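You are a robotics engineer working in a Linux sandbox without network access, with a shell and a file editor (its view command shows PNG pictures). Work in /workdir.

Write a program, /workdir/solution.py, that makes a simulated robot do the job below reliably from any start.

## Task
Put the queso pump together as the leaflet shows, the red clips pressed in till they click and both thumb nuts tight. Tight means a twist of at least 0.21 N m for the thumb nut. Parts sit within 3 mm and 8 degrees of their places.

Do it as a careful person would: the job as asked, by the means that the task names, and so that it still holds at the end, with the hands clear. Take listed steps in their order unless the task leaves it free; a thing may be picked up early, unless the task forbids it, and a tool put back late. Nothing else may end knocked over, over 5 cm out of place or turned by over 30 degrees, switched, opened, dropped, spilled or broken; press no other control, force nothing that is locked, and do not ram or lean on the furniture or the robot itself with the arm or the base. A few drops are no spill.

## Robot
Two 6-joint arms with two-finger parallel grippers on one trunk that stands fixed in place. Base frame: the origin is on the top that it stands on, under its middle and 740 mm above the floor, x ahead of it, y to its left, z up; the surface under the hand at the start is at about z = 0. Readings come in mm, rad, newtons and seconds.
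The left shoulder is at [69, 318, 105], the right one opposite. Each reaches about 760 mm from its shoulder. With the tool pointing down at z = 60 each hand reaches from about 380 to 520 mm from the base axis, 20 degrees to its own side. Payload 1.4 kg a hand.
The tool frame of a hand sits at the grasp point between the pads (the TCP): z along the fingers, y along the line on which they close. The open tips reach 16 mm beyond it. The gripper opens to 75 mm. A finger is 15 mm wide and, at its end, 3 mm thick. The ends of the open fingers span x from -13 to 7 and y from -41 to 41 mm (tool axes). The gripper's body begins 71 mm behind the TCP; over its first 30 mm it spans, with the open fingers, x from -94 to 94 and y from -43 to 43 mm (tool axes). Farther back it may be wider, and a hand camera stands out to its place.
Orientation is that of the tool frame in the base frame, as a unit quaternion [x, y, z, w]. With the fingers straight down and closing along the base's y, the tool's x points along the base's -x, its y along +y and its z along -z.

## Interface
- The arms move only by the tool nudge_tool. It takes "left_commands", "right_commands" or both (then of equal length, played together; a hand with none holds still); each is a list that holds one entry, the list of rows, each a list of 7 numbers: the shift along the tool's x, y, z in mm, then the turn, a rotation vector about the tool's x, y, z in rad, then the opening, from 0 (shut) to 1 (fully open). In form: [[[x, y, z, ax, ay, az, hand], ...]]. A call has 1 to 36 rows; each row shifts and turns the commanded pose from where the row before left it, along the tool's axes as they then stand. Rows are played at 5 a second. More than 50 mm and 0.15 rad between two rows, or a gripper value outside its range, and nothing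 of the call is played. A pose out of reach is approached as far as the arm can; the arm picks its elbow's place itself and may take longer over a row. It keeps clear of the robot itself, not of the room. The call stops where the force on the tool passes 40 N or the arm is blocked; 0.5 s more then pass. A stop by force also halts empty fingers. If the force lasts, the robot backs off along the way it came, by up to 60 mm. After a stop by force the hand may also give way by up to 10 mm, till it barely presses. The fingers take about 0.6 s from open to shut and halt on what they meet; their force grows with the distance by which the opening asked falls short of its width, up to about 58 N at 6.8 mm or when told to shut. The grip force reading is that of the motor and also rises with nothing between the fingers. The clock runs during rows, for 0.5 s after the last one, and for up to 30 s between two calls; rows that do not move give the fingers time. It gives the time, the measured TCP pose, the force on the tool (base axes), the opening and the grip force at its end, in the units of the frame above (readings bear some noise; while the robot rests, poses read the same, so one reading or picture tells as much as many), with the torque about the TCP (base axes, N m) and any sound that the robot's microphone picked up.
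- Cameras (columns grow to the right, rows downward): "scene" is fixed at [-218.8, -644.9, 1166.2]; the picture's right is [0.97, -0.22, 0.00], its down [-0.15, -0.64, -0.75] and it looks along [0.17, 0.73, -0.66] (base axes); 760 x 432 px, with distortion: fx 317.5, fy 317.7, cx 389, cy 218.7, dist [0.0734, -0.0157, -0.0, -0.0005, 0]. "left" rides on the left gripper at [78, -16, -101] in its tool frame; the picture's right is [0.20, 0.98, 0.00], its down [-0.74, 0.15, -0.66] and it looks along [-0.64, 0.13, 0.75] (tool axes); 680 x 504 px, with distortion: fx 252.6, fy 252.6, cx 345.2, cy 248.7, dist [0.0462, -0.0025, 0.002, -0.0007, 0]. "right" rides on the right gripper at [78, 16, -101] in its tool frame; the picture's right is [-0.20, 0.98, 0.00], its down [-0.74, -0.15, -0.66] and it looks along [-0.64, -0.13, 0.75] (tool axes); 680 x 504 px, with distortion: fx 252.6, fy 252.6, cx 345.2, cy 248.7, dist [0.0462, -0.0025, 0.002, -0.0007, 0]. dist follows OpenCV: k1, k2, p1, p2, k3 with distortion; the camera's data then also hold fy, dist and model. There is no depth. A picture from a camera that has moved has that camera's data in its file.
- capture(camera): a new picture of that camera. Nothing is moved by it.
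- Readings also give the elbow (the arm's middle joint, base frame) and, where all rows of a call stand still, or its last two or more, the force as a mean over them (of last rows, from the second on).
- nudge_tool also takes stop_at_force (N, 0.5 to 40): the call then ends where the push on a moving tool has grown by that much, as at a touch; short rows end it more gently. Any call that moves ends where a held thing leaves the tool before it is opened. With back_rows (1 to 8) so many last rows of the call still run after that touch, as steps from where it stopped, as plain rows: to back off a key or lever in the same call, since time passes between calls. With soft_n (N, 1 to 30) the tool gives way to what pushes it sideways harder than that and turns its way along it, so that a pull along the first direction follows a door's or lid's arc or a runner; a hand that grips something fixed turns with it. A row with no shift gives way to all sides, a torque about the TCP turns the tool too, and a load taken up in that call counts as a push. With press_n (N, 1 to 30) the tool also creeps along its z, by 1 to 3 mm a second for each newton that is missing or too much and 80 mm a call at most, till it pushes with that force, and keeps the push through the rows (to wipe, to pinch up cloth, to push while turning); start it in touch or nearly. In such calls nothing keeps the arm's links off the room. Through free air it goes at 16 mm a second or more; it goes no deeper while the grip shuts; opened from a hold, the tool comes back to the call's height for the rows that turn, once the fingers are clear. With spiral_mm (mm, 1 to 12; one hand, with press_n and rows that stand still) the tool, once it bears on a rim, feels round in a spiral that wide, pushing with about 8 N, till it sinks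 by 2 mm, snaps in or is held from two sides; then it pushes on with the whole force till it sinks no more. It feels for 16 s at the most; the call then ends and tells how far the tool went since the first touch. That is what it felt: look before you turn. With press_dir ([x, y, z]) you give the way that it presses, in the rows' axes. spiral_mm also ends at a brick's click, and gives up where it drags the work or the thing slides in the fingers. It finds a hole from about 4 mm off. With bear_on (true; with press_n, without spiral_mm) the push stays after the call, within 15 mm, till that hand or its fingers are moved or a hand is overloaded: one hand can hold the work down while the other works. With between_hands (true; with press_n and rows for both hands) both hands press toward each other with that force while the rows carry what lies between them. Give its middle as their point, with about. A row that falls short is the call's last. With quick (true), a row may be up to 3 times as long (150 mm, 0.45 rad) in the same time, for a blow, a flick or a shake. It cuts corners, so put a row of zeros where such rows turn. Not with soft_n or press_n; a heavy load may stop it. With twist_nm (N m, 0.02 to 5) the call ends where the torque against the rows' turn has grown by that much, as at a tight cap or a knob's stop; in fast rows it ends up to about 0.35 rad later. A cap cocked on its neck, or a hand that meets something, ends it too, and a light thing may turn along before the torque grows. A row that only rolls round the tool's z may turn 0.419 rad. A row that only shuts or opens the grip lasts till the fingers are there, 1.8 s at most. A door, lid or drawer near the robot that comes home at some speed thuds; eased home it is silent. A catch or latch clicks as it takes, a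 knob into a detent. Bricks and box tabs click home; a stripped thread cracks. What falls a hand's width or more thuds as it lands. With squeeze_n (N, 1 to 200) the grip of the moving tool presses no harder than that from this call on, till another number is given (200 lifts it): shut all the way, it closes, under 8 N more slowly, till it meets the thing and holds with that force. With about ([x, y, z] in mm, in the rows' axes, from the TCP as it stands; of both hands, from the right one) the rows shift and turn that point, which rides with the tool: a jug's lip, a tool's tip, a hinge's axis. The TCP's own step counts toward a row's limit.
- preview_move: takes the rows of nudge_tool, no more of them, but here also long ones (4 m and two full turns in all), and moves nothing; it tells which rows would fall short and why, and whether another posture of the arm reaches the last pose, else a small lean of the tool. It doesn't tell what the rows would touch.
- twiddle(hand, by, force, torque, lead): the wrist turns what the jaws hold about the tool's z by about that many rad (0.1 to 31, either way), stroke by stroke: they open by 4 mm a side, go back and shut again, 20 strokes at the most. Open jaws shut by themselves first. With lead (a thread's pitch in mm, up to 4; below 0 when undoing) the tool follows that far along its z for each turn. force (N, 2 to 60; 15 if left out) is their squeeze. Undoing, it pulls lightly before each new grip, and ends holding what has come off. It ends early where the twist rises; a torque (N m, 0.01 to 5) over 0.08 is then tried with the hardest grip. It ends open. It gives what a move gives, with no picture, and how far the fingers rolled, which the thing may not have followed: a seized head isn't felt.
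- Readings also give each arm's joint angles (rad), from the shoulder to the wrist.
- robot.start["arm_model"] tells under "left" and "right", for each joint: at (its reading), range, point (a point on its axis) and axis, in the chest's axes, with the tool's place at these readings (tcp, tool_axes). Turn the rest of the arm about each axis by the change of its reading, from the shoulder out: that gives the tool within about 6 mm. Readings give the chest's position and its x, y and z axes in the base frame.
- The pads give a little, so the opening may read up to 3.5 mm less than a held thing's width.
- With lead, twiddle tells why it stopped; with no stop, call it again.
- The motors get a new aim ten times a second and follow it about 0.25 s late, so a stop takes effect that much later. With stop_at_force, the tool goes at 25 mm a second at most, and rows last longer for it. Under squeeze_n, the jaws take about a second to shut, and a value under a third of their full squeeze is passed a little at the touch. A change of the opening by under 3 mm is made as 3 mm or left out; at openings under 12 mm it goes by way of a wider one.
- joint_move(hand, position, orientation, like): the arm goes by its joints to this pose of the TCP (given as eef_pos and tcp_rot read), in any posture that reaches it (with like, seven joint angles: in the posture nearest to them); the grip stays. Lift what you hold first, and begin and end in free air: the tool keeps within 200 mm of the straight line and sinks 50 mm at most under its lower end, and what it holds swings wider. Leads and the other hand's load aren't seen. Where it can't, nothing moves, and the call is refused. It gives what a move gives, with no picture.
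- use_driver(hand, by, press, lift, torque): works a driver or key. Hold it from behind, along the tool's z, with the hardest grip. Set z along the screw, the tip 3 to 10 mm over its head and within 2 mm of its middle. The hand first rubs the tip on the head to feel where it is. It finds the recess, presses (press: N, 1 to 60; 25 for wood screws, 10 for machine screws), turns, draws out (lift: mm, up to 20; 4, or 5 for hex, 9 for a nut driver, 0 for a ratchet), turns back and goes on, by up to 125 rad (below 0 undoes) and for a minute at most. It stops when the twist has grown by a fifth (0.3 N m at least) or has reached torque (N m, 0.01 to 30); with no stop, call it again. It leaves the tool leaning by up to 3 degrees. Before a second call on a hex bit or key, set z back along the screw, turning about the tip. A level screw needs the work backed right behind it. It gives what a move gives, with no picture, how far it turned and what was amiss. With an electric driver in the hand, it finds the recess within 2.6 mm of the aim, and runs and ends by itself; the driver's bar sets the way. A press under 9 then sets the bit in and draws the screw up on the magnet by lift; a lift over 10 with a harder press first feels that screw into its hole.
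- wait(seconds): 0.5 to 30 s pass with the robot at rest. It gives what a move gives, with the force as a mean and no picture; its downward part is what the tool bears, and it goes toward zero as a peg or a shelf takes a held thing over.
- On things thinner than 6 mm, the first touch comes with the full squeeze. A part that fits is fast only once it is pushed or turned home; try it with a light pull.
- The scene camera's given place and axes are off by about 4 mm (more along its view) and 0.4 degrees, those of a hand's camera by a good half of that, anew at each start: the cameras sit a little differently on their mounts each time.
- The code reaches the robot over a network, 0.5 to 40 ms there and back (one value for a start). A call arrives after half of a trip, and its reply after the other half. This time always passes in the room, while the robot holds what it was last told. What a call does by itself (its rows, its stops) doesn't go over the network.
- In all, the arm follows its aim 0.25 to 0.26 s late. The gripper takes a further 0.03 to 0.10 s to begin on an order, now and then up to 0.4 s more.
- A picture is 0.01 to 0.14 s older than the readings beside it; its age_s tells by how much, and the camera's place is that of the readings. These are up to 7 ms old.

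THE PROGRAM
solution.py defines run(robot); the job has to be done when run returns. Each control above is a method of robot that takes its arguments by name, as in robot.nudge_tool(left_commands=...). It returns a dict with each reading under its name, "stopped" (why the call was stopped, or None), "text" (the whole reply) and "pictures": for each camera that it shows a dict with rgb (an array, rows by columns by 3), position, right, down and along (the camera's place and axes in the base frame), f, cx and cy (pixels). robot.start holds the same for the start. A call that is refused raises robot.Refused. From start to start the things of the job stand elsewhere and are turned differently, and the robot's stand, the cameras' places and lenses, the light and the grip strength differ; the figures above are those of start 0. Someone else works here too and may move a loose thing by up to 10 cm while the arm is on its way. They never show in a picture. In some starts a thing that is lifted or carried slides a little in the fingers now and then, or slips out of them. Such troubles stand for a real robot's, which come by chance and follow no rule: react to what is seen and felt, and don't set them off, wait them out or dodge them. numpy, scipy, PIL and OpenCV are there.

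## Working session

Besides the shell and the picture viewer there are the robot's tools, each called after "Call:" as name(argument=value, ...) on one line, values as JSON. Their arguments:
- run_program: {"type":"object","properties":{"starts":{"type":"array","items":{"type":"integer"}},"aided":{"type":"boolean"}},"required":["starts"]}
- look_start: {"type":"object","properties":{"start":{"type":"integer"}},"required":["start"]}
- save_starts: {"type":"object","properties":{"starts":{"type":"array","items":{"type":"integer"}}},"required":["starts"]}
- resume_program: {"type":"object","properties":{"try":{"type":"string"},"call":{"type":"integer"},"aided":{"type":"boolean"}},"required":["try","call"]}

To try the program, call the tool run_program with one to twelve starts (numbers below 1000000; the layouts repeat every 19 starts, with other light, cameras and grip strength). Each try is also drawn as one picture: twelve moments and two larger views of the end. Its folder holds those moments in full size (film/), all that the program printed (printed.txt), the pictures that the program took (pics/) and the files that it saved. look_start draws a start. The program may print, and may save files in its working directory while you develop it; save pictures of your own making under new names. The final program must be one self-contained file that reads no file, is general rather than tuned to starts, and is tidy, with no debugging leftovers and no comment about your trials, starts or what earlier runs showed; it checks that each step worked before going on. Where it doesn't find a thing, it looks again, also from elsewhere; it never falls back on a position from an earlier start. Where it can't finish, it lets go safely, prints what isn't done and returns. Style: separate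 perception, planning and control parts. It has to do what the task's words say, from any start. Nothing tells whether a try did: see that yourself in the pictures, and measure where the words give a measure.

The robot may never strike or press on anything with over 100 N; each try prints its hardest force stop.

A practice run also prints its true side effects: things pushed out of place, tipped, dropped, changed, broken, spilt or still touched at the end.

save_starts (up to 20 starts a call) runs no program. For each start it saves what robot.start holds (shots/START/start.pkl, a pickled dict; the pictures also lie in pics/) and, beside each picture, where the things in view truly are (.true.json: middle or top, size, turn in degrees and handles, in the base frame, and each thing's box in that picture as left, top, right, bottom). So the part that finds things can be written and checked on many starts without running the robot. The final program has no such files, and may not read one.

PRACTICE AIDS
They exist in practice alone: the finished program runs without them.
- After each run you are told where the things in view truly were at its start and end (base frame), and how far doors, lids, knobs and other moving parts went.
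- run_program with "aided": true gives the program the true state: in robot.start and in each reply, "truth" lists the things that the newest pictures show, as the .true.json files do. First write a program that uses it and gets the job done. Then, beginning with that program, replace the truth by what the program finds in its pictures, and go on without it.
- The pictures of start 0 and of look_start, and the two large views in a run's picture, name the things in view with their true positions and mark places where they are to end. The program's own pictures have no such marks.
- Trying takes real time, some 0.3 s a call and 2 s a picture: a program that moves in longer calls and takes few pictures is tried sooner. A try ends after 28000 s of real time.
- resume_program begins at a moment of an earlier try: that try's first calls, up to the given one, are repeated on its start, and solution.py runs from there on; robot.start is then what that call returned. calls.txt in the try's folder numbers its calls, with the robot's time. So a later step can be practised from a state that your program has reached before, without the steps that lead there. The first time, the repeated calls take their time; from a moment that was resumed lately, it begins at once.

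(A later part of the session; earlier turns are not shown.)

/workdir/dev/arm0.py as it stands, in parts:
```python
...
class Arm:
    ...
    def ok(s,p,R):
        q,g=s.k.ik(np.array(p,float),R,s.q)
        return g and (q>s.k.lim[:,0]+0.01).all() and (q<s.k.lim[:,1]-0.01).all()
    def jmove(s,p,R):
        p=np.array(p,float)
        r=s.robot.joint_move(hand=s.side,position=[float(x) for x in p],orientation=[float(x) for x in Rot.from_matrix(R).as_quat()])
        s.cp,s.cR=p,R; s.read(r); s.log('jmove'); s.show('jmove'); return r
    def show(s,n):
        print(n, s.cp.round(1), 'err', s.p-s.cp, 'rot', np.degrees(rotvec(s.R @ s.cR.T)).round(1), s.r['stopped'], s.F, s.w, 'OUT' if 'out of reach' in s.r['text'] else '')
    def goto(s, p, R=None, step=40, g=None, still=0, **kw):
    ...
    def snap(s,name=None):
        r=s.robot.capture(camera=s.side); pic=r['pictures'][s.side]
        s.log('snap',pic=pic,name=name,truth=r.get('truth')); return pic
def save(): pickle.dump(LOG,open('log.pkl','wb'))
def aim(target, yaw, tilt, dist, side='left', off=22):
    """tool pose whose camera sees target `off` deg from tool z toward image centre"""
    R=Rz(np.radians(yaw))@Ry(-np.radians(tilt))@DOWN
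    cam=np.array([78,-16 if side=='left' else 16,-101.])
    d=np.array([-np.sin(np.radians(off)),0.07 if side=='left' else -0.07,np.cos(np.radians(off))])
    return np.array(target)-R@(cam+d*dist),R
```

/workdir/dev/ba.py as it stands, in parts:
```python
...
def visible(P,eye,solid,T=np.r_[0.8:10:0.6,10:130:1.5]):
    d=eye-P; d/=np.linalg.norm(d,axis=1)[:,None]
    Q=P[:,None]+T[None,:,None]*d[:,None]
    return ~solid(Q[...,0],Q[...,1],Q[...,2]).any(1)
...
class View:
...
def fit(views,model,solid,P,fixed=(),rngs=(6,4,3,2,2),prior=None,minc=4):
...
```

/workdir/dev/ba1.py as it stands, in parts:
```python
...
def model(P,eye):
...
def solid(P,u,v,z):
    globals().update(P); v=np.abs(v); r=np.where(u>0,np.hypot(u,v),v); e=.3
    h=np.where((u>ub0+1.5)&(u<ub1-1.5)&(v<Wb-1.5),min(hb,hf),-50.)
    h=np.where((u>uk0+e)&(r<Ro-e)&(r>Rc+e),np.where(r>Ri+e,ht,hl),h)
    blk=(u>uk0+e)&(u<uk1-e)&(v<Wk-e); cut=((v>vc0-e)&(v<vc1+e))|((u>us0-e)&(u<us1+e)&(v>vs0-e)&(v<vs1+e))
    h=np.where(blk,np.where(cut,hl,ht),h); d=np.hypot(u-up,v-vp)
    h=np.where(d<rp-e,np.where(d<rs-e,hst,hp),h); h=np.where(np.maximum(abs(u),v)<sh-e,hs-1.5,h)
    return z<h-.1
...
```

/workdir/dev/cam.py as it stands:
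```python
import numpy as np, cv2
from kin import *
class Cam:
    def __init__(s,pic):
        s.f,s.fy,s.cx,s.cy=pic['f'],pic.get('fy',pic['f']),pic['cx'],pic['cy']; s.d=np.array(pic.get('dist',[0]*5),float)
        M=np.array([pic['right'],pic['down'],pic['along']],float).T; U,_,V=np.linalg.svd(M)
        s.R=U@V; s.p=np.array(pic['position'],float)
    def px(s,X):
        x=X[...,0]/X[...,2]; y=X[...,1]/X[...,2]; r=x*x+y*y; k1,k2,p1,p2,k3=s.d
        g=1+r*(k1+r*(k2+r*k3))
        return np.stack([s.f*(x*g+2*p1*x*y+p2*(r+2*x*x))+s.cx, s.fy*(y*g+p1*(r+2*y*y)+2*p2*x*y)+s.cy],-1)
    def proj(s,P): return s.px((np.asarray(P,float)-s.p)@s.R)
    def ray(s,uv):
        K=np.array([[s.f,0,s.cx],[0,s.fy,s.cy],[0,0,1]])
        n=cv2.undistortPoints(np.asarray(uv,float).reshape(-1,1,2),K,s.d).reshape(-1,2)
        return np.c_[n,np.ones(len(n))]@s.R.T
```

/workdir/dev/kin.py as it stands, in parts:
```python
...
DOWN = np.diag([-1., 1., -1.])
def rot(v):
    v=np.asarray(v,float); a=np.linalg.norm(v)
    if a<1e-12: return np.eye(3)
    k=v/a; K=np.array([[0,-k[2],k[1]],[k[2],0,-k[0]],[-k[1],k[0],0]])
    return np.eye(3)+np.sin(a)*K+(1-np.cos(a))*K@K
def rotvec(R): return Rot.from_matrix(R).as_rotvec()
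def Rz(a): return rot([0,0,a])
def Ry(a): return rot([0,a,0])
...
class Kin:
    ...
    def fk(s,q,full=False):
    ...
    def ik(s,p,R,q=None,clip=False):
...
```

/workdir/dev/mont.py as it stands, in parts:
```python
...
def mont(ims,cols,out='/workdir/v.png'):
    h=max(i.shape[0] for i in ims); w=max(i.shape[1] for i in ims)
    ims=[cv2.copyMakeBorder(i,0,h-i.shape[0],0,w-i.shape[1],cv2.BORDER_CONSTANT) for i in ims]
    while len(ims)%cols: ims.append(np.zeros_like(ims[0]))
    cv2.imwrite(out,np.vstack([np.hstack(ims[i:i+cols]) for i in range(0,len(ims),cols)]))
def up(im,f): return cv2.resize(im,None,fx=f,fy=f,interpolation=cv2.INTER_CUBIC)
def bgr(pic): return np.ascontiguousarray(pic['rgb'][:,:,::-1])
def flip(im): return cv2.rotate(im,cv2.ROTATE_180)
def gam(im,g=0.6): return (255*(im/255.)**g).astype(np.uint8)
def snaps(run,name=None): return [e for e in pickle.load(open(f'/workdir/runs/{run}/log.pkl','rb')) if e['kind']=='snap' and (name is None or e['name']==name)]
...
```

View /workdir/v.png

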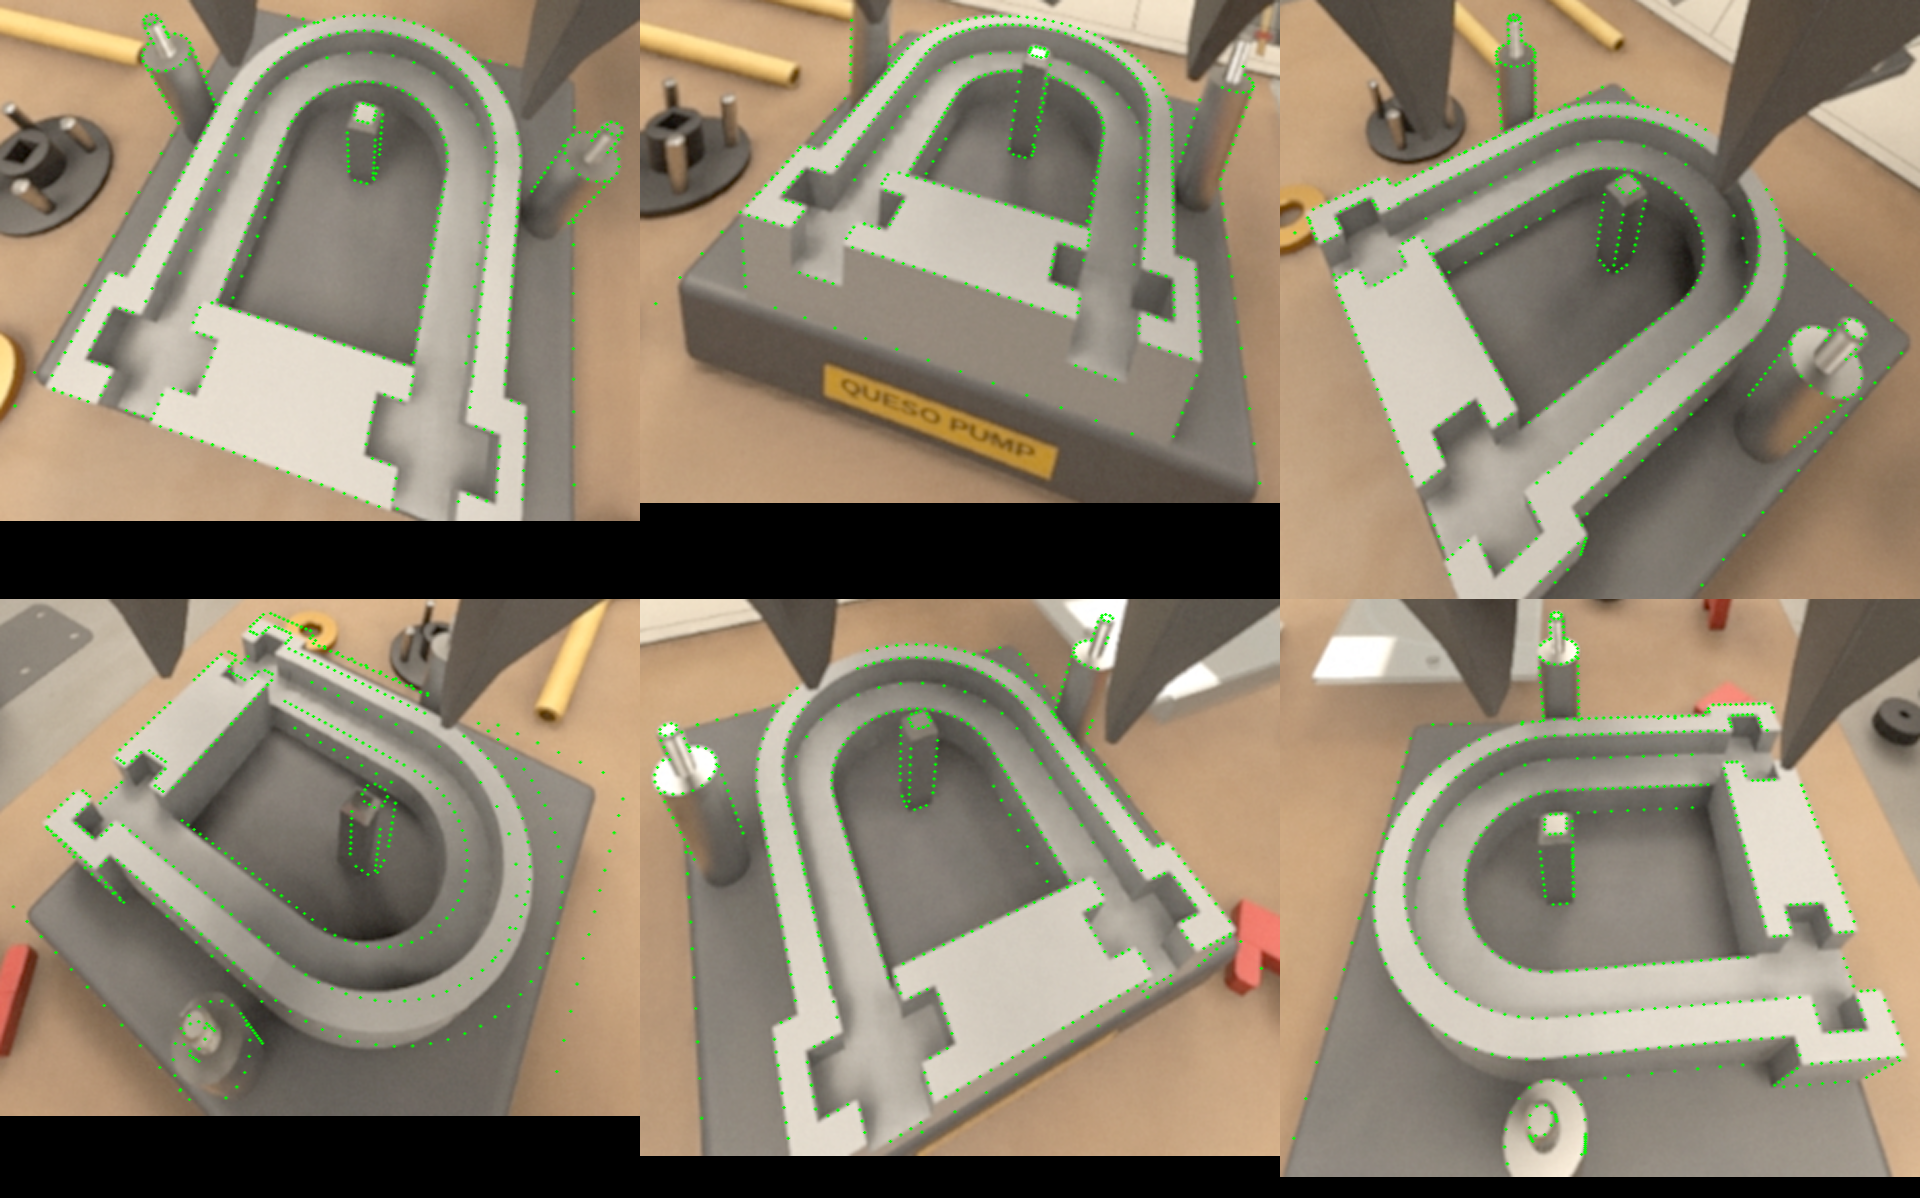

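```bash
cd /workdir; sed -i 's/^        print(n, s.cp.round(1)/        if VERB[0] or s.r["stopped"] or "out of reach" in s.r["text"]: print(n, s.cp.round(1)/; s/^LOG=\[\]/LOG=[]; VERB=[0]/' dev/arm0.py; cat > solution.py <<'EOF'
import sys,time; sys.path.insert(0,'/workdir/dev')
from arm0 import *
def run(robot):
    t0=time.time()
    L = Arm(robot, 'left'); Rr=Arm(robot,'right')
    L.jmove([380,295,150],DOWN)
    L.jmove([320,350,170],Ry(-0.15)@DOWN)
    rng=np.random.default_rng(0); n=0
    def tryj(A,p,R):
        if not A.ok(p,R): return False
        try: A.jmove(p,R); return True
        except robot.Refused as e: print('refused',str(e)[:200]); return False
    while n<22:
        tilt=rng.uniform(0,40); ta=rng.uniform(-90,90); yaw=rng.uniform(-110,110)
        R=Rz(np.radians(ta))@Ry(-np.radians(tilt))@Rz(np.radians(yaw-ta))@DOWN
        d=np.array([-np.sin(.35),rng.uniform(-.5,.5),np.cos(.35)]); d/=np.linalg.norm(d)
        p=np.array([315,350,75])-R@(np.array([78,-16,-101])+d*rng.uniform(200,300))
        cam=p+R@[78,-16,-101]
        if p[2]<165 or cam[2]<200 or p[0]>450: continue
        if tryj(L,p,R): L.snap('house'); n+=1
    tryj(L,[300,350,190],Ry(-.3)@DOWN)
    for name,t,d,via in (('bush',[233,473,16],150,1),('rotor',[311,500,29],165,0),('roller',[260,673,22],150,0),('ret',[161,570,21],150,0),('tube',[421,572,19],200,0),('cover',[411,135,25],200,1),('clip',[237,235,18],150,0),('clip2',[226,135,29],160,0),('nut',[304,107,21],150,0)):
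        t=np.array(t,float); az=np.degrees(np.arctan2(t[1]-300,t[0]-60))
        if via:
            tryj(L,[300,350,190],Ry(-.3)@DOWN); tryj(L,*aim(t,az,10,270))
        for yaw,tilt in ((0,0),(0,25),(60,0),(-60,0),(100,0),(-100,0)):
            p,R=aim(t,az+yaw,tilt,d,off=24)
            cam=p+R@[78,-16,-101]
            if np.abs(cam[:2]-[325,350]).max()<125 and cam[2]<175: continue
            if tryj(L,p,R): L.snap(name)
    tryj(L,[330,100,190],Ry(-.4)@DOWN)
    for g in (1,.75,.5,.3,.15,0):
        L.goto(L.cp,g=g,still=4); L.snap('finger')
    L.goto(L.cp,g=1,still=4)
    tryj(L,[330,80,140],Rz(-.6)@DOWN)
    for yaw in (0,1.57,-1.57):
        tryj(L,[330,80,140],Rz(-.6+yaw)@DOWN)
        tryj(Rr,[400,-250,200],Rz(.3)@Ry(-.5)@DOWN)
        tryj(Rr,[330,-110,240],Rz(1.3)@Ry(-1.0)@DOWN); Rr.snap('other')
    save(); print('real',time.time()-t0)
EOF
```

```text
(no output)
```

Call:
run_program(starts=[11])

```text
start 11: the program ran to its end; ended at 106 s after 153 calls; force stops 0; side effects: none; picture: runs/005_start11/film.png
truly, at the start (base frame, mm): pump housing middle [325.0, 350.0, 70.0], turned -90.0 degrees; bronze bush middle [233.0, 473.0, 17.0], turned 44.0 degrees; black rotor middle [311.0, 500.0, 29.0], turned -90.0 degrees; white roller middle [260.0, 673.0, 22.0], turned -122.0 degrees; white roller middle [217.0, 678.0, 22.0], turned -35.0 degrees; white roller middle [148.0, 60.0, 10.0], turned -7.0 degrees; white roller middle [319.0, 35.0, 22.0], turned -98.0 degrees; blue retainer middle [161.0, 570.0, 21.0], turned -165.0 degrees; pump tube middle [421.0, 572.0, 19.0], turned 0.0 degrees; clear cover middle [411.0, 135.0, 35.0], turned -90.0 degrees; red tube clip middle [237.0, 235.0, 18.0], turned 38.0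 degrees; red tube clip middle [226.0, 135.0, 29.0], turned -90.0 degrees; thumb nut middle [128.0, 239.0, 9.0], turned 131.0 degrees; thumb nut middle [304.0, 107.0, 21.0], turned -117.0 degrees; brown prep board middle [436.0, 350.0, 6.0], turned -90.0 degrees; queso pump leaflet middle [603.0, 350.0, 145.0], turned -90.0 degrees
truly, at the end (base frame, mm): pump housing middle [259.0, 365.0, 70.0], turned -119.0 degrees; bronze bush middle [235.0, 496.0, 17.0], turned 29.0 degrees; black rotor middle [310.0, 500.0, 29.0], turned -90.0 degrees; white roller middle [251.0, 648.0, 21.0], turned 160.0 degrees; white roller middle [217.0, 679.0, 22.0], turned -36.0 degrees; white roller middle [148.0, 60.0, 10.0], turned -7.0 degrees; white roller middle [318.0, 35.0, 22.0], turned -98.0 degrees; blue retainer middle [161.0, 571.0, 21.0], turned -165.0 degrees; pump tube middle [421.0, 573.0, 19.0], turned 0.0 degrees; clear cover middle [410.0, 135.0, 35.0], turned -90.0 degrees; red tube clip middle [236.0, 236.0, 18.0], turned 38.0 degrees; red tube clip middle [225.0, 136.0, 29.0], turned -90.0 degrees; thumb nut middle [128.0, 239.0, 9.0], turned 131.0 degrees; thumb nut middle [303.0, 107.0, 21.0], turned -117.0 degrees; loose red shirt middle [272.0, -147.0, 44.0], its own corners (two of the hem, then the upper outer ends) [[177.0, -157.0, 5.0], [282.0, -128.0, 2.0], [192.0, -277.0, 12.0], [202.0, -88.0, 1.0]], the middle of its top edge [383.0, -180.0, 5.0], 12% lying open; brown prep board middle [435.0, 350.0, 6.0], turned -90.0 degrees
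refused it found no way there; nothing moved
real 137.00665950775146
```

```bash
cd /workdir; python3 -c "
import sys; sys.path.insert(0,'dev')
from mont import *
from collections import Counter
print(Counter(e['name'] for e in snaps('005_start11')))
ims=[]
for n in ('bush','rotor','roller','ret','clip','clip2','nut'):
    S=snaps('005_start11',n)
    for i in (0,1,-1):
        ims.append(up(gam(flip(bgr(S[i]['pic'])),.65)[265:405,255:395],2.4))
mont(ims,6)
"
```

```text
Counter({'house': 22, 'finger': 6, 'roller': 5, 'ret': 5, 'cover': 5, 'clip2': 5, 'nut': 5, 'bush': 4, 'rotor': 4, 'clip': 3, 'other': 3, 'tube': 1})
```

View /workdir/v.png

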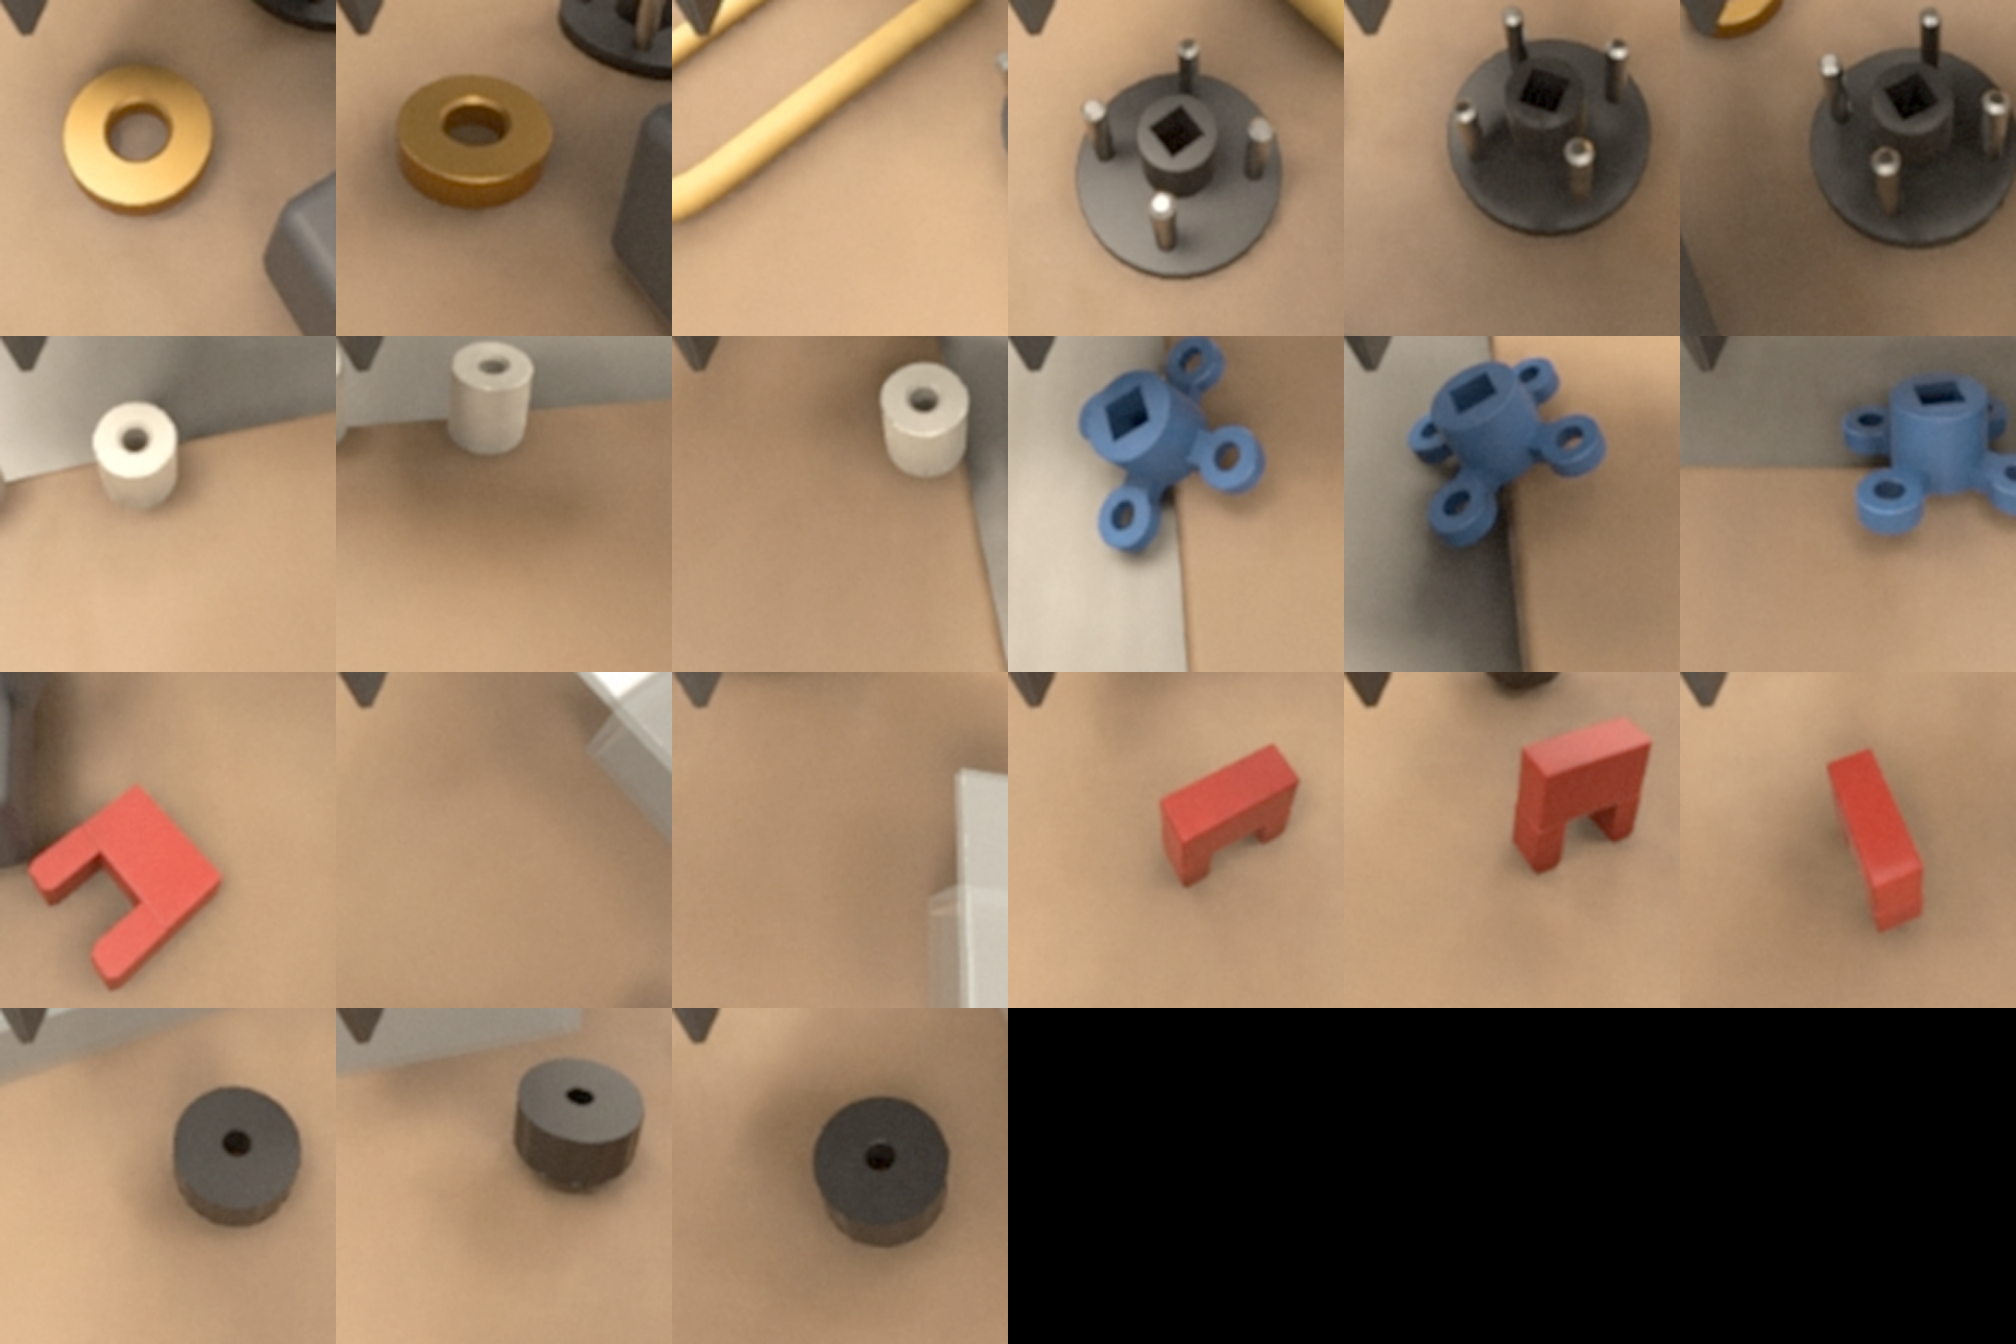

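```bash
cd /workdir; python3 -c "
import sys; sys.path.insert(0,'dev')
from mont import *; from kin import *
np.set_printoptions(precision=1,suppress=True,linewidth=170)
L=pickle.load(open('runs/005_start11/log.pkl','rb'))
for i,e in enumerate(L):
    if e['kind']!='snap' and (np.linalg.norm(e['p']-e['cp'])>10 or np.linalg.norm(e['F'])>9): print(i,e['kind'],e['cp'],e['p']-e['cp'],e['F'],e['t'])
ims=[gam(flip(bgr(e['pic'])),.6)[:400,70:630] for e in snaps('005_start11','other')]
S=snaps('005_start11','finger'); print([e['w'] for e in S])
ims+=[gam(flip(bgr(S[i]['pic'])),.6)[:400,70:630] for i in (0,3,5)]
S=snaps('005_start11','cover')
ims+=[gam(flip(bgr(S[i]['pic'])),.9)[104:,70:630] for i in (0,1,3)]
mont(ims,3)
"
```

```text
53 jmove [250.8 473.9  52. ] [17.3 34.  15.3] [-1.8 11.5  6.9] 36.4
55 jmove [247.3 462.2  52. ] [68.1 79.8 48.4] [12.2 18.5  7.6] 37.3
99 jmove [254.8 234.3  54. ] [  7.4 -16.4  10.1] [ 2.9 -6.6  9.2] 67.6
101 jmove [246.5 250.1  54. ] [ 54.6 -47.2  24.5] [  7.5 -16.9   5.8] 68.7
103 jmove [234.6 252.7  54. ] [ 70.  -27.2  30.5] [12.8 -9.3  3.3] 69.6
[74.9, 56.2, 37.8, 23.0, 10.9, 0.0]
```

View /workdir/v.png

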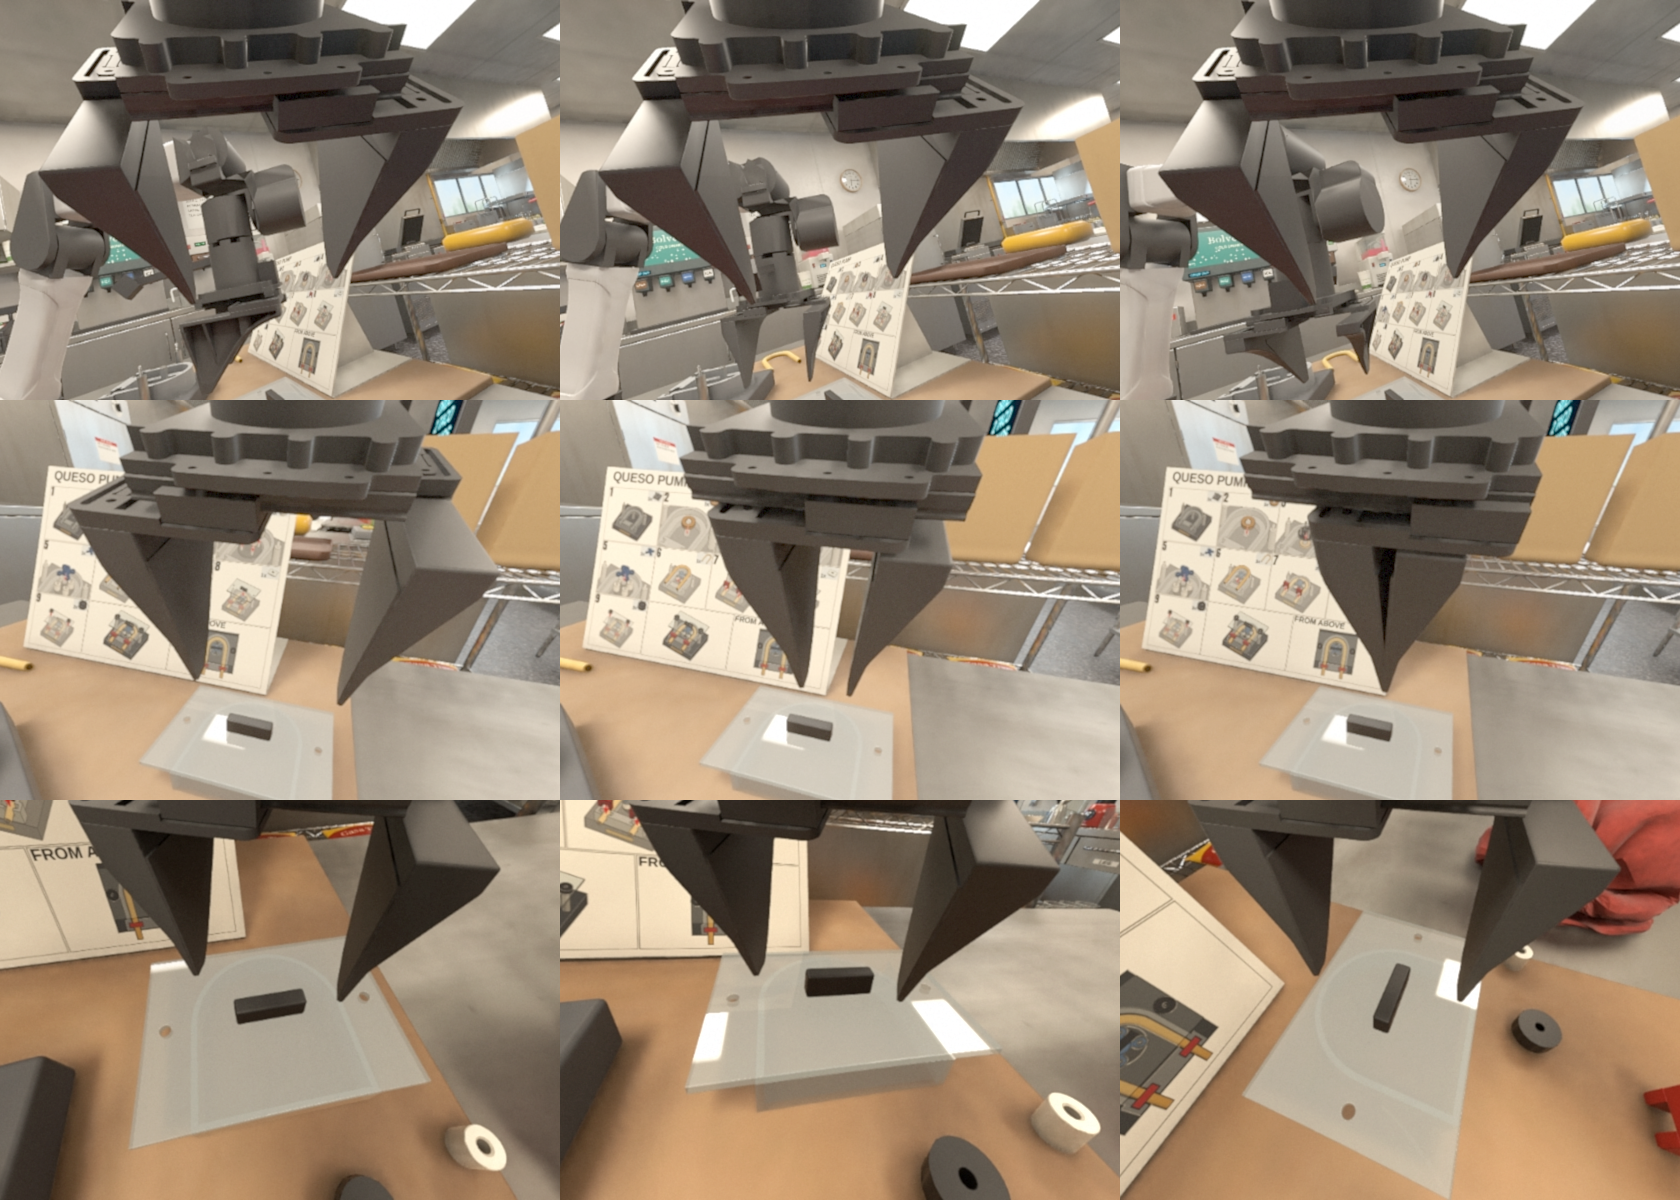

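```bash
cd /workdir; cat > dev/ba2.py <<'EOF'
import ba1, ba, mont as M
from ba1 import *
s=.988
P=dict(uk0=-92,uk1=-64,Wk=62,vc0=31.8,vc1=47.2,Ro=56.2,us0=-84.4,us1=-71.6,vs0=23.1,vs1=55.9,hl=58,hb=40,hs=89.3,sh=5.07,up=0,vp=72,hp=98,ub0=-95,ub1=71,lw=35.3,l0=12,l1=27,Rc=32.3,Ri=47.65,rp=8,rs=2.6,hst=116,hf=40,st=3.4,ush=0,ul=-95.5,ht=74,Wb=85)
S=snaps('004_start11','house')+snaps('005_start11','house'); V=[]
for e in S:
    c=Cam(e['pic']); best=None
    g=e['pic']['rgb'][...,2].astype('f4'); gx=cv2.GaussianBlur(cv2.Sobel(g,-1,1,0),(0,0),1.5); gy=cv2.GaussianBlur(cv2.Sobel(g,-1,0,1),(0,0),1.5)
    p0=c.p-[337.4,350,12]+[5,-4,3]; X,T=model(P,p0); m=visible(X,p0,lambda a,b,c:solid(P,a,b,c))&(abs(X[:,2]-74)<1); X=X[m];T=T[m]
    R=rot(np.radians([-1.8,2.7,2.9]))@c.R; uv=c.px((X-p0)@R); t=c.px((X+.1*T-p0)@R)-uv; t/=np.linalg.norm(t,axis=1)[:,None]
    for dx in range(-14,15):
        for dy in range(-14,15):
            i=np.clip(uv+[dx,dy],0,[679,503]).astype(int); sc=np.minimum(abs(gx[i[:,1],i[:,0]]*-t[:,1]+gy[i[:,1],i[:,0]]*t[:,0]),60).sum()
            if best is None or sc>best[0]: best=(sc,dx,dy)
    m=uv.mean(0); a,b=c.ray([m,m+best[1:]]); a/=np.linalg.norm(a); b/=np.linalg.norm(b)
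    V.append(View(e['pic'],rot(np.cross(b,a))@R,p0))
fit(V,model,solid,P,fixed=list(P),rngs=(6,6,4,3,2))
fit(V,model,solid,P,fixed=('vp','ht','up'),rngs=(2,2,2))
pickle.dump([dict(q=e['q'],p=e['p'],R=e['R'],cp=e['cp'],cR=e['cR'],F=e['F'],T=e['T'],cR0=v.c.R,cp0=v.c.p,tR=v.R,tp=v.p) for e,v in zip(S,V)],open('cal11.pkl','wb'))
for v in V: print(np.degrees(rotvec(v.R@v.c.R.T)),v.p+[337.4,350,12]-v.c.p)
EOF
cd dev; time OMP_NUM_THREADS=1 python3 ba2.py
```

```text
mad [0.13, 0.14, 0.14, 0.15, 0.13, 0.15, 0.11, 0.11, 0.14, 0.18, 0.16, 0.17, 0.48, 0.13, 0.17, 0.13, 0.12, 0.12, 0.14, 0.14, 0.18, 0.13, 0.14, 0.11, 0.14, 0.15, 0.13, 0.15, 0.13, 0.13, 0.12]

mad [0.1, 0.1, 0.1, 0.1, 0.11, 0.12, 0.1, 0.09, 0.11, 0.14, 0.12, 0.13, 0.42, 0.1, 0.11, 0.09, 0.1, 0.09, 0.12, 0.11, 0.13, 0.11, 0.12, 0.09, 0.12, 0.13, 0.09, 0.13, 0.09, 0.1, 0.1]
uk0=-92.17, uk1=-63.82, Wk=62.13, vc0=31.84, vc1=47.18, Ro=56.21, us0=-84.47, us1=-71.64, vs0=23.10, vs1=55.89, hl=58.00, hb=39.84, hs=89.22, sh=5.02, hp=98.02, ub0=-96.11(+-2.1), ub1=71.31, lw=35.21, l0=7.79, l1=23.42, Rc=32.28, Ri=47.65, rp=8.00, rs=2.53, hst=116.11, hf=40.25, st=3.47, ush=0.04, ul=-94.33, Wb=85.19
[-1.43  2.53  2.9 ] [ 7.65 -5.93  4.53]
[-1.99  2.76  2.76] [ 5.71 -6.09  3.47]
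[-2.8   2.8   2.37] [ 5.21 -8.22  1.76]
[-2.18  2.43  2.99] [ 8.92 -3.3   4.48]
[-2.02  2.33  2.62] [11.58 -1.56  2.82]
[-2.01  2.31  3.  ] [11.17  2.27 -0.27]
[-1.65  2.97  3.47] [ 1.79 -4.43  1.92]
[-0.89  2.73  3.35] [ 1.09 -0.62 -1.48]
[-0.91  2.79  3.07] [ 1.06  0.52 -4.54]
[-2.29  1.93  2.1 ] [ 5.13 -2.68 -0.58]
[-3.49  2.28  2.63] [ 0.72 -6.54 -8.76]
[-2.87  2.49  2.73] [11.61  2.14  2.39]
[-3.57  1.79  2.68] [ 8.67 -0.56  6.53]
[-2.48  3.1   3.39] [-0.9  -3.34 -5.96]
[-2.13  3.3   2.08] [ 4.61 -3.1   1.89]
[-2.57  3.16  2.64] [12.68 -2.31  4.55]
[-3.37  2.29  2.43] [11.19  0.29  2.41]
[-1.27  2.53  3.18] [ 2.62 -1.54 -0.7 ]
[-2.98  2.54  2.18] [ 9.54 -3.5   2.62]
[-0.86  3.09  3.05] [ 5.01 -2.77  3.07]
[-2.3   3.06  2.7 ] [12.13 -0.9   2.89]
[-2.46  2.61  2.27] [ 9.46  2.52 -2.97]
[-2.07  2.95  2.64] [ 1.13 -2.02 -5.84]
[-1.55  2.94  3.09] [ 0.23  0.22 -5.06]
[-2.09  1.76  2.03] [ 3.32  1.58 -9.26]
[-2.88  2.9   2.  ] [ 8.25 -1.89  0.56]
[-2.69  2.14  3.05] [12.39 -5.19  5.56]
[-1.63  2.    2.2 ] [ 5.69 -3.92 -0.13]
[-3.27  3.    2.51] [11.61 -5.71  7.73]
[-2.81  2.3   2.95] [10.39 -0.64  2.14]
[-3.5   2.28  2.5 ] [ 5.41 -8.5  -1.41]
real	0m35.557s
user	0m34.898s
sys	0m0.539s
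```

```bash
cd /workdir/dev; cat > cal1.py <<'EOF'
from cam import *; import pickle
from scipy.optimize import least_squares
np.set_printoptions(precision=2,suppress=True,linewidth=170)
D=pickle.load(open('cal11.pkl','rb')); D.pop(12)
st=pickle.load(open('../shots/11/start.pkl','rb')); k=Kin(st['arm_model']['left'],np.array([0,0,105.]))
for d in D:
    d['qm']=k.ik(d['p'],d['R'],d['q'])[0]; d['qc']=k.ik(d['cp'],d['cR'],d['q'])[0]
    p,R=k.fk(d['q']); d['fe']=np.r_[p-d['p'],np.degrees(rotvec(R@d['R'].T))]
    d['mp']=R.T@(d['cp0']-p); d['mR']=R.T@d['cR0']
print('fk-read',np.mean([d['fe'] for d in D],0),np.std([d['fe'] for d in D],0))
mp=np.mean([d['mp'] for d in D],0); print(mp,np.std([d['mp'] for d in D],0)); mR=Rot.from_matrix([d['mR'] for d in D]).mean().as_matrix(); print(mR.T.round(4).tolist())
def grav(q):
    p,R,P,A=k.fk(q,True)
    pts=[(1,(P[1]+P[2])/2,1.47),(2,(P[2]+P[3])/2,.98),(3,(P[3]+P[4])/2,.47),(4,P[5],.4),(5,p-R[:,2]*100,.7)]
    return np.array([sum(np.cross(c-P[i],[0,0,-9.81e-3*m])@A[i] for j,c,m in pts if j>=i) for i in range(6)])
for d in D: d['g']=grav(d['q']); d['qq']=k.ik(d['cp0']-d['cR0']@mR.T@mp,d['cR0']@mR.T,d['q'])[0]
print('grav',np.mean([d['g'] for d in D],0),np.std([d['g'] for d in D],0))
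def res(x,use,raw=False):
    out=[]
    for d in D:
        q=d['qq']; dq=x[:6].copy()
        if 'g' in use: dq+=x[15:21]*d['g']
        if 'b' in use: dq+=x[21:27]*np.clip((d['qc']-d['qm'])/.01,-1,1)
        if 's' in use: dq+=x[27:33]*(q-k.q0)
        if 'G' in use: dq+=x[33:39]*np.tanh(d['g']/.05)
        p,R=k.fk(q+dq); cp=p+R@(mp+x[6:9]); cR=R@mR@rot(x[9:12])
        H=Rz(x[14]); h=np.array([337.4+x[12],350+x[13],12])
        Rp=H.T@cR; pp=H.T@(cp-h); c=np.array([-30,0,70.])
        e=np.r_[Rp@d['tR'].T@(c-d['tp'])+pp-c,np.degrees(rotvec(Rp@d['tR'].T))]
        out.append(e if raw else e/[.3,.3,.3,.1,.1,.1])
    if raw: return np.array(out)
    return np.r_[np.ravel(out),x[:6]/.1,x[6:9]/3,x[9:12]/.006,x[12:14]/.5,x[14]/.005,x[15:]/.05]
for use in ('','g','gb','gs','gG','gbsG'):
    r=least_squares(res,np.zeros(39),args=(use,),x_scale='jac',max_nfev=8); x=r.x
    print(use,'rms',res(x,use,True).std(0),'\n  off',np.degrees(x[:6]),'mount',x[6:9],np.degrees(x[9:12]),'h',x[12:14],np.degrees(x[14]),'\n  g',np.degrees(x[15:21]),'b',np.degrees(x[21:27]),'s',x[27:33]*100,'G',np.degrees(x[33:]))
print(np.degrees([d['qc']-d['qm'] for d in D]))
EOF
OMP_NUM_THREADS=1 python3 cal1.py
```

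```text
fk-read [-0.04 -0.   -0.06 -0.01  0.02  0.  ] [0.22 0.2  0.23 0.05 0.06 0.06]
[  78.02  -16.   -100.03] [0.54 0.39 0.18]
[[0.2034, 0.9791, 0.0001], [-0.7386, 0.1535, -0.6565], [-0.6428, 0.1334, 0.7543]]
grav [ 0.    3.24  5.21  0.3   0.03 -0.01] [0.   2.34 0.24 0.33 0.23 0.08]
 rms [2.55 2.51 3.27 0.44 0.35 0.29] 
  off [ 0.01  0.48  0.29  0.41 -0.38  0.94] mount [ 0.41 -0.48  0.03] [ 0.31  0.28 -0.57] h [-0.38  1.4 ] -0.7402826008896958 
  g [0. 0. 0. 0. 0. 0.] b [0. 0. 0. 0. 0. 0.] s [0. 0. 0. 0. 0. 0.] G [0. 0. 0. 0. 0. 0.]
g rms [2.02 2.27 3.12 0.42 0.35 0.32] 
  off [ 0.01  0.38  0.21  0.33 -0.39  0.95] mount [ 0.17 -0.46 -0.2 ] [ 0.25  0.27 -0.58] h [-0.79  1.33] -0.7415613991680163 
  g [-0.    0.03  0.04  0.54 -0.47 -1.62] b [0. 0. 0. 0. 0. 0.] s [0. 0. 0. 0. 0. 0.] G [0. 0. 0. 0. 0. 0.]
gb rms [1.98 2.07 2.85 0.4  0.39 0.24] 
  off [ 0.02  0.38  0.2   0.32 -0.38  0.94] mount [ 0.21 -0.44 -0.22] [ 0.25  0.27 -0.59] h [-0.75  1.34] -0.7323260287104111 
  g [ 0.    0.04  0.04  0.51 -0.46 -1.85] b [-0.2  -0.13  0.06  0.02  0.05 -0.17] s [0. 0. 0. 0. 0. 0.] G [0. 0. 0. 0. 0. 0.]
gs rms [1.98 1.84 2.42 0.39 0.45 0.31] 
  off [-0.    0.29  0.15  0.29 -0.37  0.96] mount [ 0.14 -0.4  -0.59] [ 0.21  0.29 -0.59] h [-0.7   1.27] -0.7506837737664048 
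  g [ 0.    0.03  0.03  0.39 -0.39 -2.05] b [ 0. -0.  0. -0.  0.  0.] s [-0.61 -0.8   0.48 -0.3   1.14 -0.18] G [0. 0. 0. 0. 0. 0.]
gG rms [1.78 2.27 3.07 0.42 0.32 0.36] 
  off [ 0.01  0.32  0.16  0.29 -0.39  0.96] mount [ 0.05 -0.46 -0.38] [ 0.21  0.27 -0.59] h [-1.08  1.29] -0.7470007066382981 
  g [-0.    0.02  0.03  0.42 -0.46 -1.2 ] b [-0.  0.  0.  0. -0. -0.] s [ 0.  0. -0. -0. -0.  0.] G [-0.    0.17  0.16  0.19 -0.04 -0.12]
gbsG rms [1.74 1.69 2.37 0.38 0.43 0.29] 
  off [ 0.    0.25  0.12  0.25 -0.38  0.96] mount [ 0.08 -0.37 -0.7 ] [ 0.19  0.29 -0.59] h [-0.9   1.25] -0.7473990533096359 
  g [-0.    0.02  0.02  0.31 -0.35 -1.61] b [-0.18 -0.09  0.02  0.05  0.02 -0.14] s [-0.56 -0.72  0.38 -0.2   1.01 -0.17] G [-0.    0.15  0.12  0.16 -0.04 -0.19]
[[-0.23  0.38  0.47  0.34  0.54 -0.46]
 [-0.37 -0.48  0.62 -0.65 -0.68 -0.38]
 [ 0.19 -0.45  0.5  -0.71 -0.18 -0.07]
 [ 0.35  0.67 -0.51  0.41  0.69  0.64]
 [-0.42  0.41 -0.49  0.42 -0.83  0.46]
 [ 0.32 -0.54  0.5   0.52  0.62  0.36]
 [ 0.17  0.39  0.42 -0.57 -0.65 -0.39]
 [ 0.16  0.38  0.4   0.4   0.35 -0.71]
 [-0.37 -0.51  0.43  0.54 -0.77 -0.68]
 [ 0.24 -0.66  0.59 -1.23  0.58  0.14]
 [-0.6   0.48  0.44  0.56 -0.79 -0.7 ]
 [ 0.23  0.58 -0.63  0.63  0.56  0.4 ]
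 [ 0.24 -0.4   0.07  0.73  0.61 -0.37]
 [ 0.21 -0.3   0.33 -0.5   0.5   0.25]
 [-0.2   0.7  -0.61  0.56 -0.53  0.72]
 [-0.33 -0.53  0.75 -1.09  0.62  0.37]
 [ 0.33  0.76 -0.75  0.86  0.69 -0.37]
 [-0.35 -0.53  0.59 -0.69 -0.65  0.57]
 [ 0.24  0.46 -0.71  0.47  0.59 -0.57]
 [ 0.04  0.78 -0.7   0.92 -0.34  0.71]
 [ 0.28 -0.47  0.71 -0.79  0.5   0.3 ]
 [ 0.32 -0.32  0.48 -0.46 -0.28 -0.04]
 [ 0.24  0.58 -0.79  0.19  0.45 -0.62]
 [-0.56 -0.23  0.47 -0.47 -0.13 -1.49]
 [-0.16  0.27 -0.48 -0.41 -0.19  0.72]
 [-0.36  0.86 -0.65  0.48 -0.85 -0.75]
 [ 0.38 -0.59  0.66 -0.83  0.57  0.19]
 [-0.18  0.8  -0.53  0.36 -0.72 -0.4 ]
 [ 0.22 -0.71  0.55 -0.61  0.4   0.36]
 [-0.36 -0.36  0.53 -0.68 -0.55 -0.2 ]]
```

```bash
cd /workdir/dev; cat >> kin.py <<'EOF'
def gn(f,x,n=5):
    x=np.array(x,float)
    for i in range(n):
        r=f(x); Jm=np.array([(f(x+1e-5*e)-r)/1e-5 for e in np.eye(len(x))]).T
        x-=np.linalg.lstsq(Jm,r,rcond=None)[0]
    return x
EOF
sed -i 's/r=least_squares(res,np.zeros(39),args=(use,),x_scale=.jac.,max_nfev=8); x=r.x/x=gn(lambda x:res(x,use),np.zeros(39),3)/; $d' cal1.py; OMP_NUM_THREADS=1 python3 cal1.py | tail -18; python3 -c "
import pickle,numpy as np
from cam import *
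np.set_printoptions(precision=2,suppress=True,linewidth=170)
for s in range(0,19,3):
  st=pickle.load(open(f'../shots/{s}/start.pkl','rb'))
  o=[]
  for side in ('left','right'):
    R=Rot.from_quat(st[side+'_tcp_rot']).as_matrix(); c=Cam(st['pictures'][side]); o+=[R.T@(c.p-st[side+'_eef_pos']), (R.T@c.R)[:,2]*100]
  print(*o,c.f,c.cx,c.cy,c.d)
"
```

```text
 rms [1.02 0.97 0.46 0.22 0.26 0.23] 
  off [-0.1   0.13  0.62  2.18 -1.11  2.71] mount [-0.26  1.04 -1.44] [0.01 0.2  0.12] h [-11.59  -1.94] -0.23267348680593333 
  g [0. 0. 0. 0. 0. 0.] b [0. 0. 0. 0. 0. 0.] s [0. 0. 0. 0. 0. 0.] G [0. 0. 0. 0. 0. 0.]
g rms [0.71 1.03 0.5  0.2  0.21 0.21] 
  off [-0.1   0.14 -2.47  2.63 -1.11  2.71] mount [-0.03  1.13  0.86] [0.1  0.21 0.13] h [-11.2   -1.86] -0.24586379102823125 
  g [0.   0.03 0.47 0.19 0.25 1.12] b [0. 0. 0. 0. 0. 0.] s [0. 0. 0. 0. 0. 0.] G [0. 0. 0. 0. 0. 0.]
gb rms [0.63 0.77 0.49 0.19 0.2  0.16] 
  off [-0.07  0.19 -2.19  2.47 -1.08  2.77] mount [-0.1   1.21  0.17] [0.06 0.19 0.11] h [-10.96  -1.85] -0.19891490707437426 
  g [0.   0.03 0.44 0.14 0.06 0.38] b [-0.35 -0.08 -0.03 -0.04 -0.06 -0.22] s [0. 0. 0. 0. 0. 0.] G [0. 0. 0. 0. 0. 0.]
gs rms [0.71 0.98 0.45 0.19 0.19 0.19] 
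  off [-0.21  5.7  -4.17  2.63 -1.13  2.63] mount [0.02 1.22 0.94] [0.13 0.2  0.12] h [-10.71  -1.75] -0.28286277033436324 
  g [ 0.   -0.63  0.76  0.17  0.46 -0.38] b [ 0.  0. -0. -0.  0.  0.] s [-0.68  8.51  0.1   0.37 -0.14 -0.19] G [0. 0. 0. 0. 0. 0.]
gG rms [0.64 1.   0.43 0.2  0.16 0.2 ] 
  off [-0.09  0.01 -0.86  2.46 -1.09  2.72] mount [-0.03  1.18  0.37] [0.09 0.19 0.11] h [-11.44  -1.9 ] -0.2508055393035713 
  g [ 0.   -0.01  0.23  0.22 -0.05 -1.75] b [ 0.  0.  0.  0. -0.  0.] s [-0.  0. -0.  0.  0.  0.] G [ 0.    0.24 -0.21  0.08  0.07  0.35]
gbsG rms [0.58 0.74 0.43 0.18 0.17 0.16] 
  off [-0.08  3.23 -2.14  2.46 -1.08  2.72] mount [0.04 1.25 0.27] [0.09 0.18 0.1 ] h [-10.92  -1.82] -0.23640165135912566 
  g [-0.   -0.36  0.51  0.13  0.12  0.28] b [-0.35 -0.02 -0.03 -0.04 -0.05 -0.15] s [-0.07  4.79  0.23  0.63 -0.05 -0.13] G [ 0.    0.14 -0.53  0.08  0.03 -0.04]
[  78.01  -15.73 -100.02] [-64.3   13.31  75.42] [  78.37   16.46 -101.15] [-64.37 -13.35  75.35] 252.6 345.2 248.7 [ 0.05 -0.    0.   -0.    0.  ]
[  78.67  -16.69 -100.07] [-64.44  13.11  75.33] [  78.17   16.11 -101.25] [-64.33 -13.28  75.4 ] 252.6 345.2 248.7 [ 0.05 -0.    0.   -0.    0.  ]
[  77.8   -15.61 -100.25] [-64.26  13.31  75.46] [  78.3    16.11 -101.  ] [-64.24 -13.19  75.5 ] 252.6 345.2 248.7 [ 0.05 -0.    0.   -0.    0.  ]
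[  78.04  -16.65 -100.47] [-64.37  13.25  75.37] [  77.95   15.85 -101.42] [-64.39 -13.2   75.36] 252.6 345.2 248.7 [ 0.05 -0.    0.   -0.    0.  ]
[ 78.94 -16.05 -99.82] [-64.36  13.48  75.34] [  78.43   16.45 -101.02] [-64.38 -13.19  75.37] 252.6 345.2 248.7 [ 0.05 -0.    0.   -0.    0.  ]
[ 78.67 -15.73 -99.93] [-64.45  13.37  75.28] [  78.07   16.37 -101.12] [-64.4  -13.42  75.32] 252.6 345.2 248.7 [ 0.05 -0.    0.   -0.    0.  ]
[  77.4   -16.23 -100.08] [-64.2   13.24  75.52] [  78.19   16.32 -100.86] [-64.32 -13.39  75.39] 252.6 345.2 248.7 [ 0.05 -0.    0.   -0.    0.  ]
```

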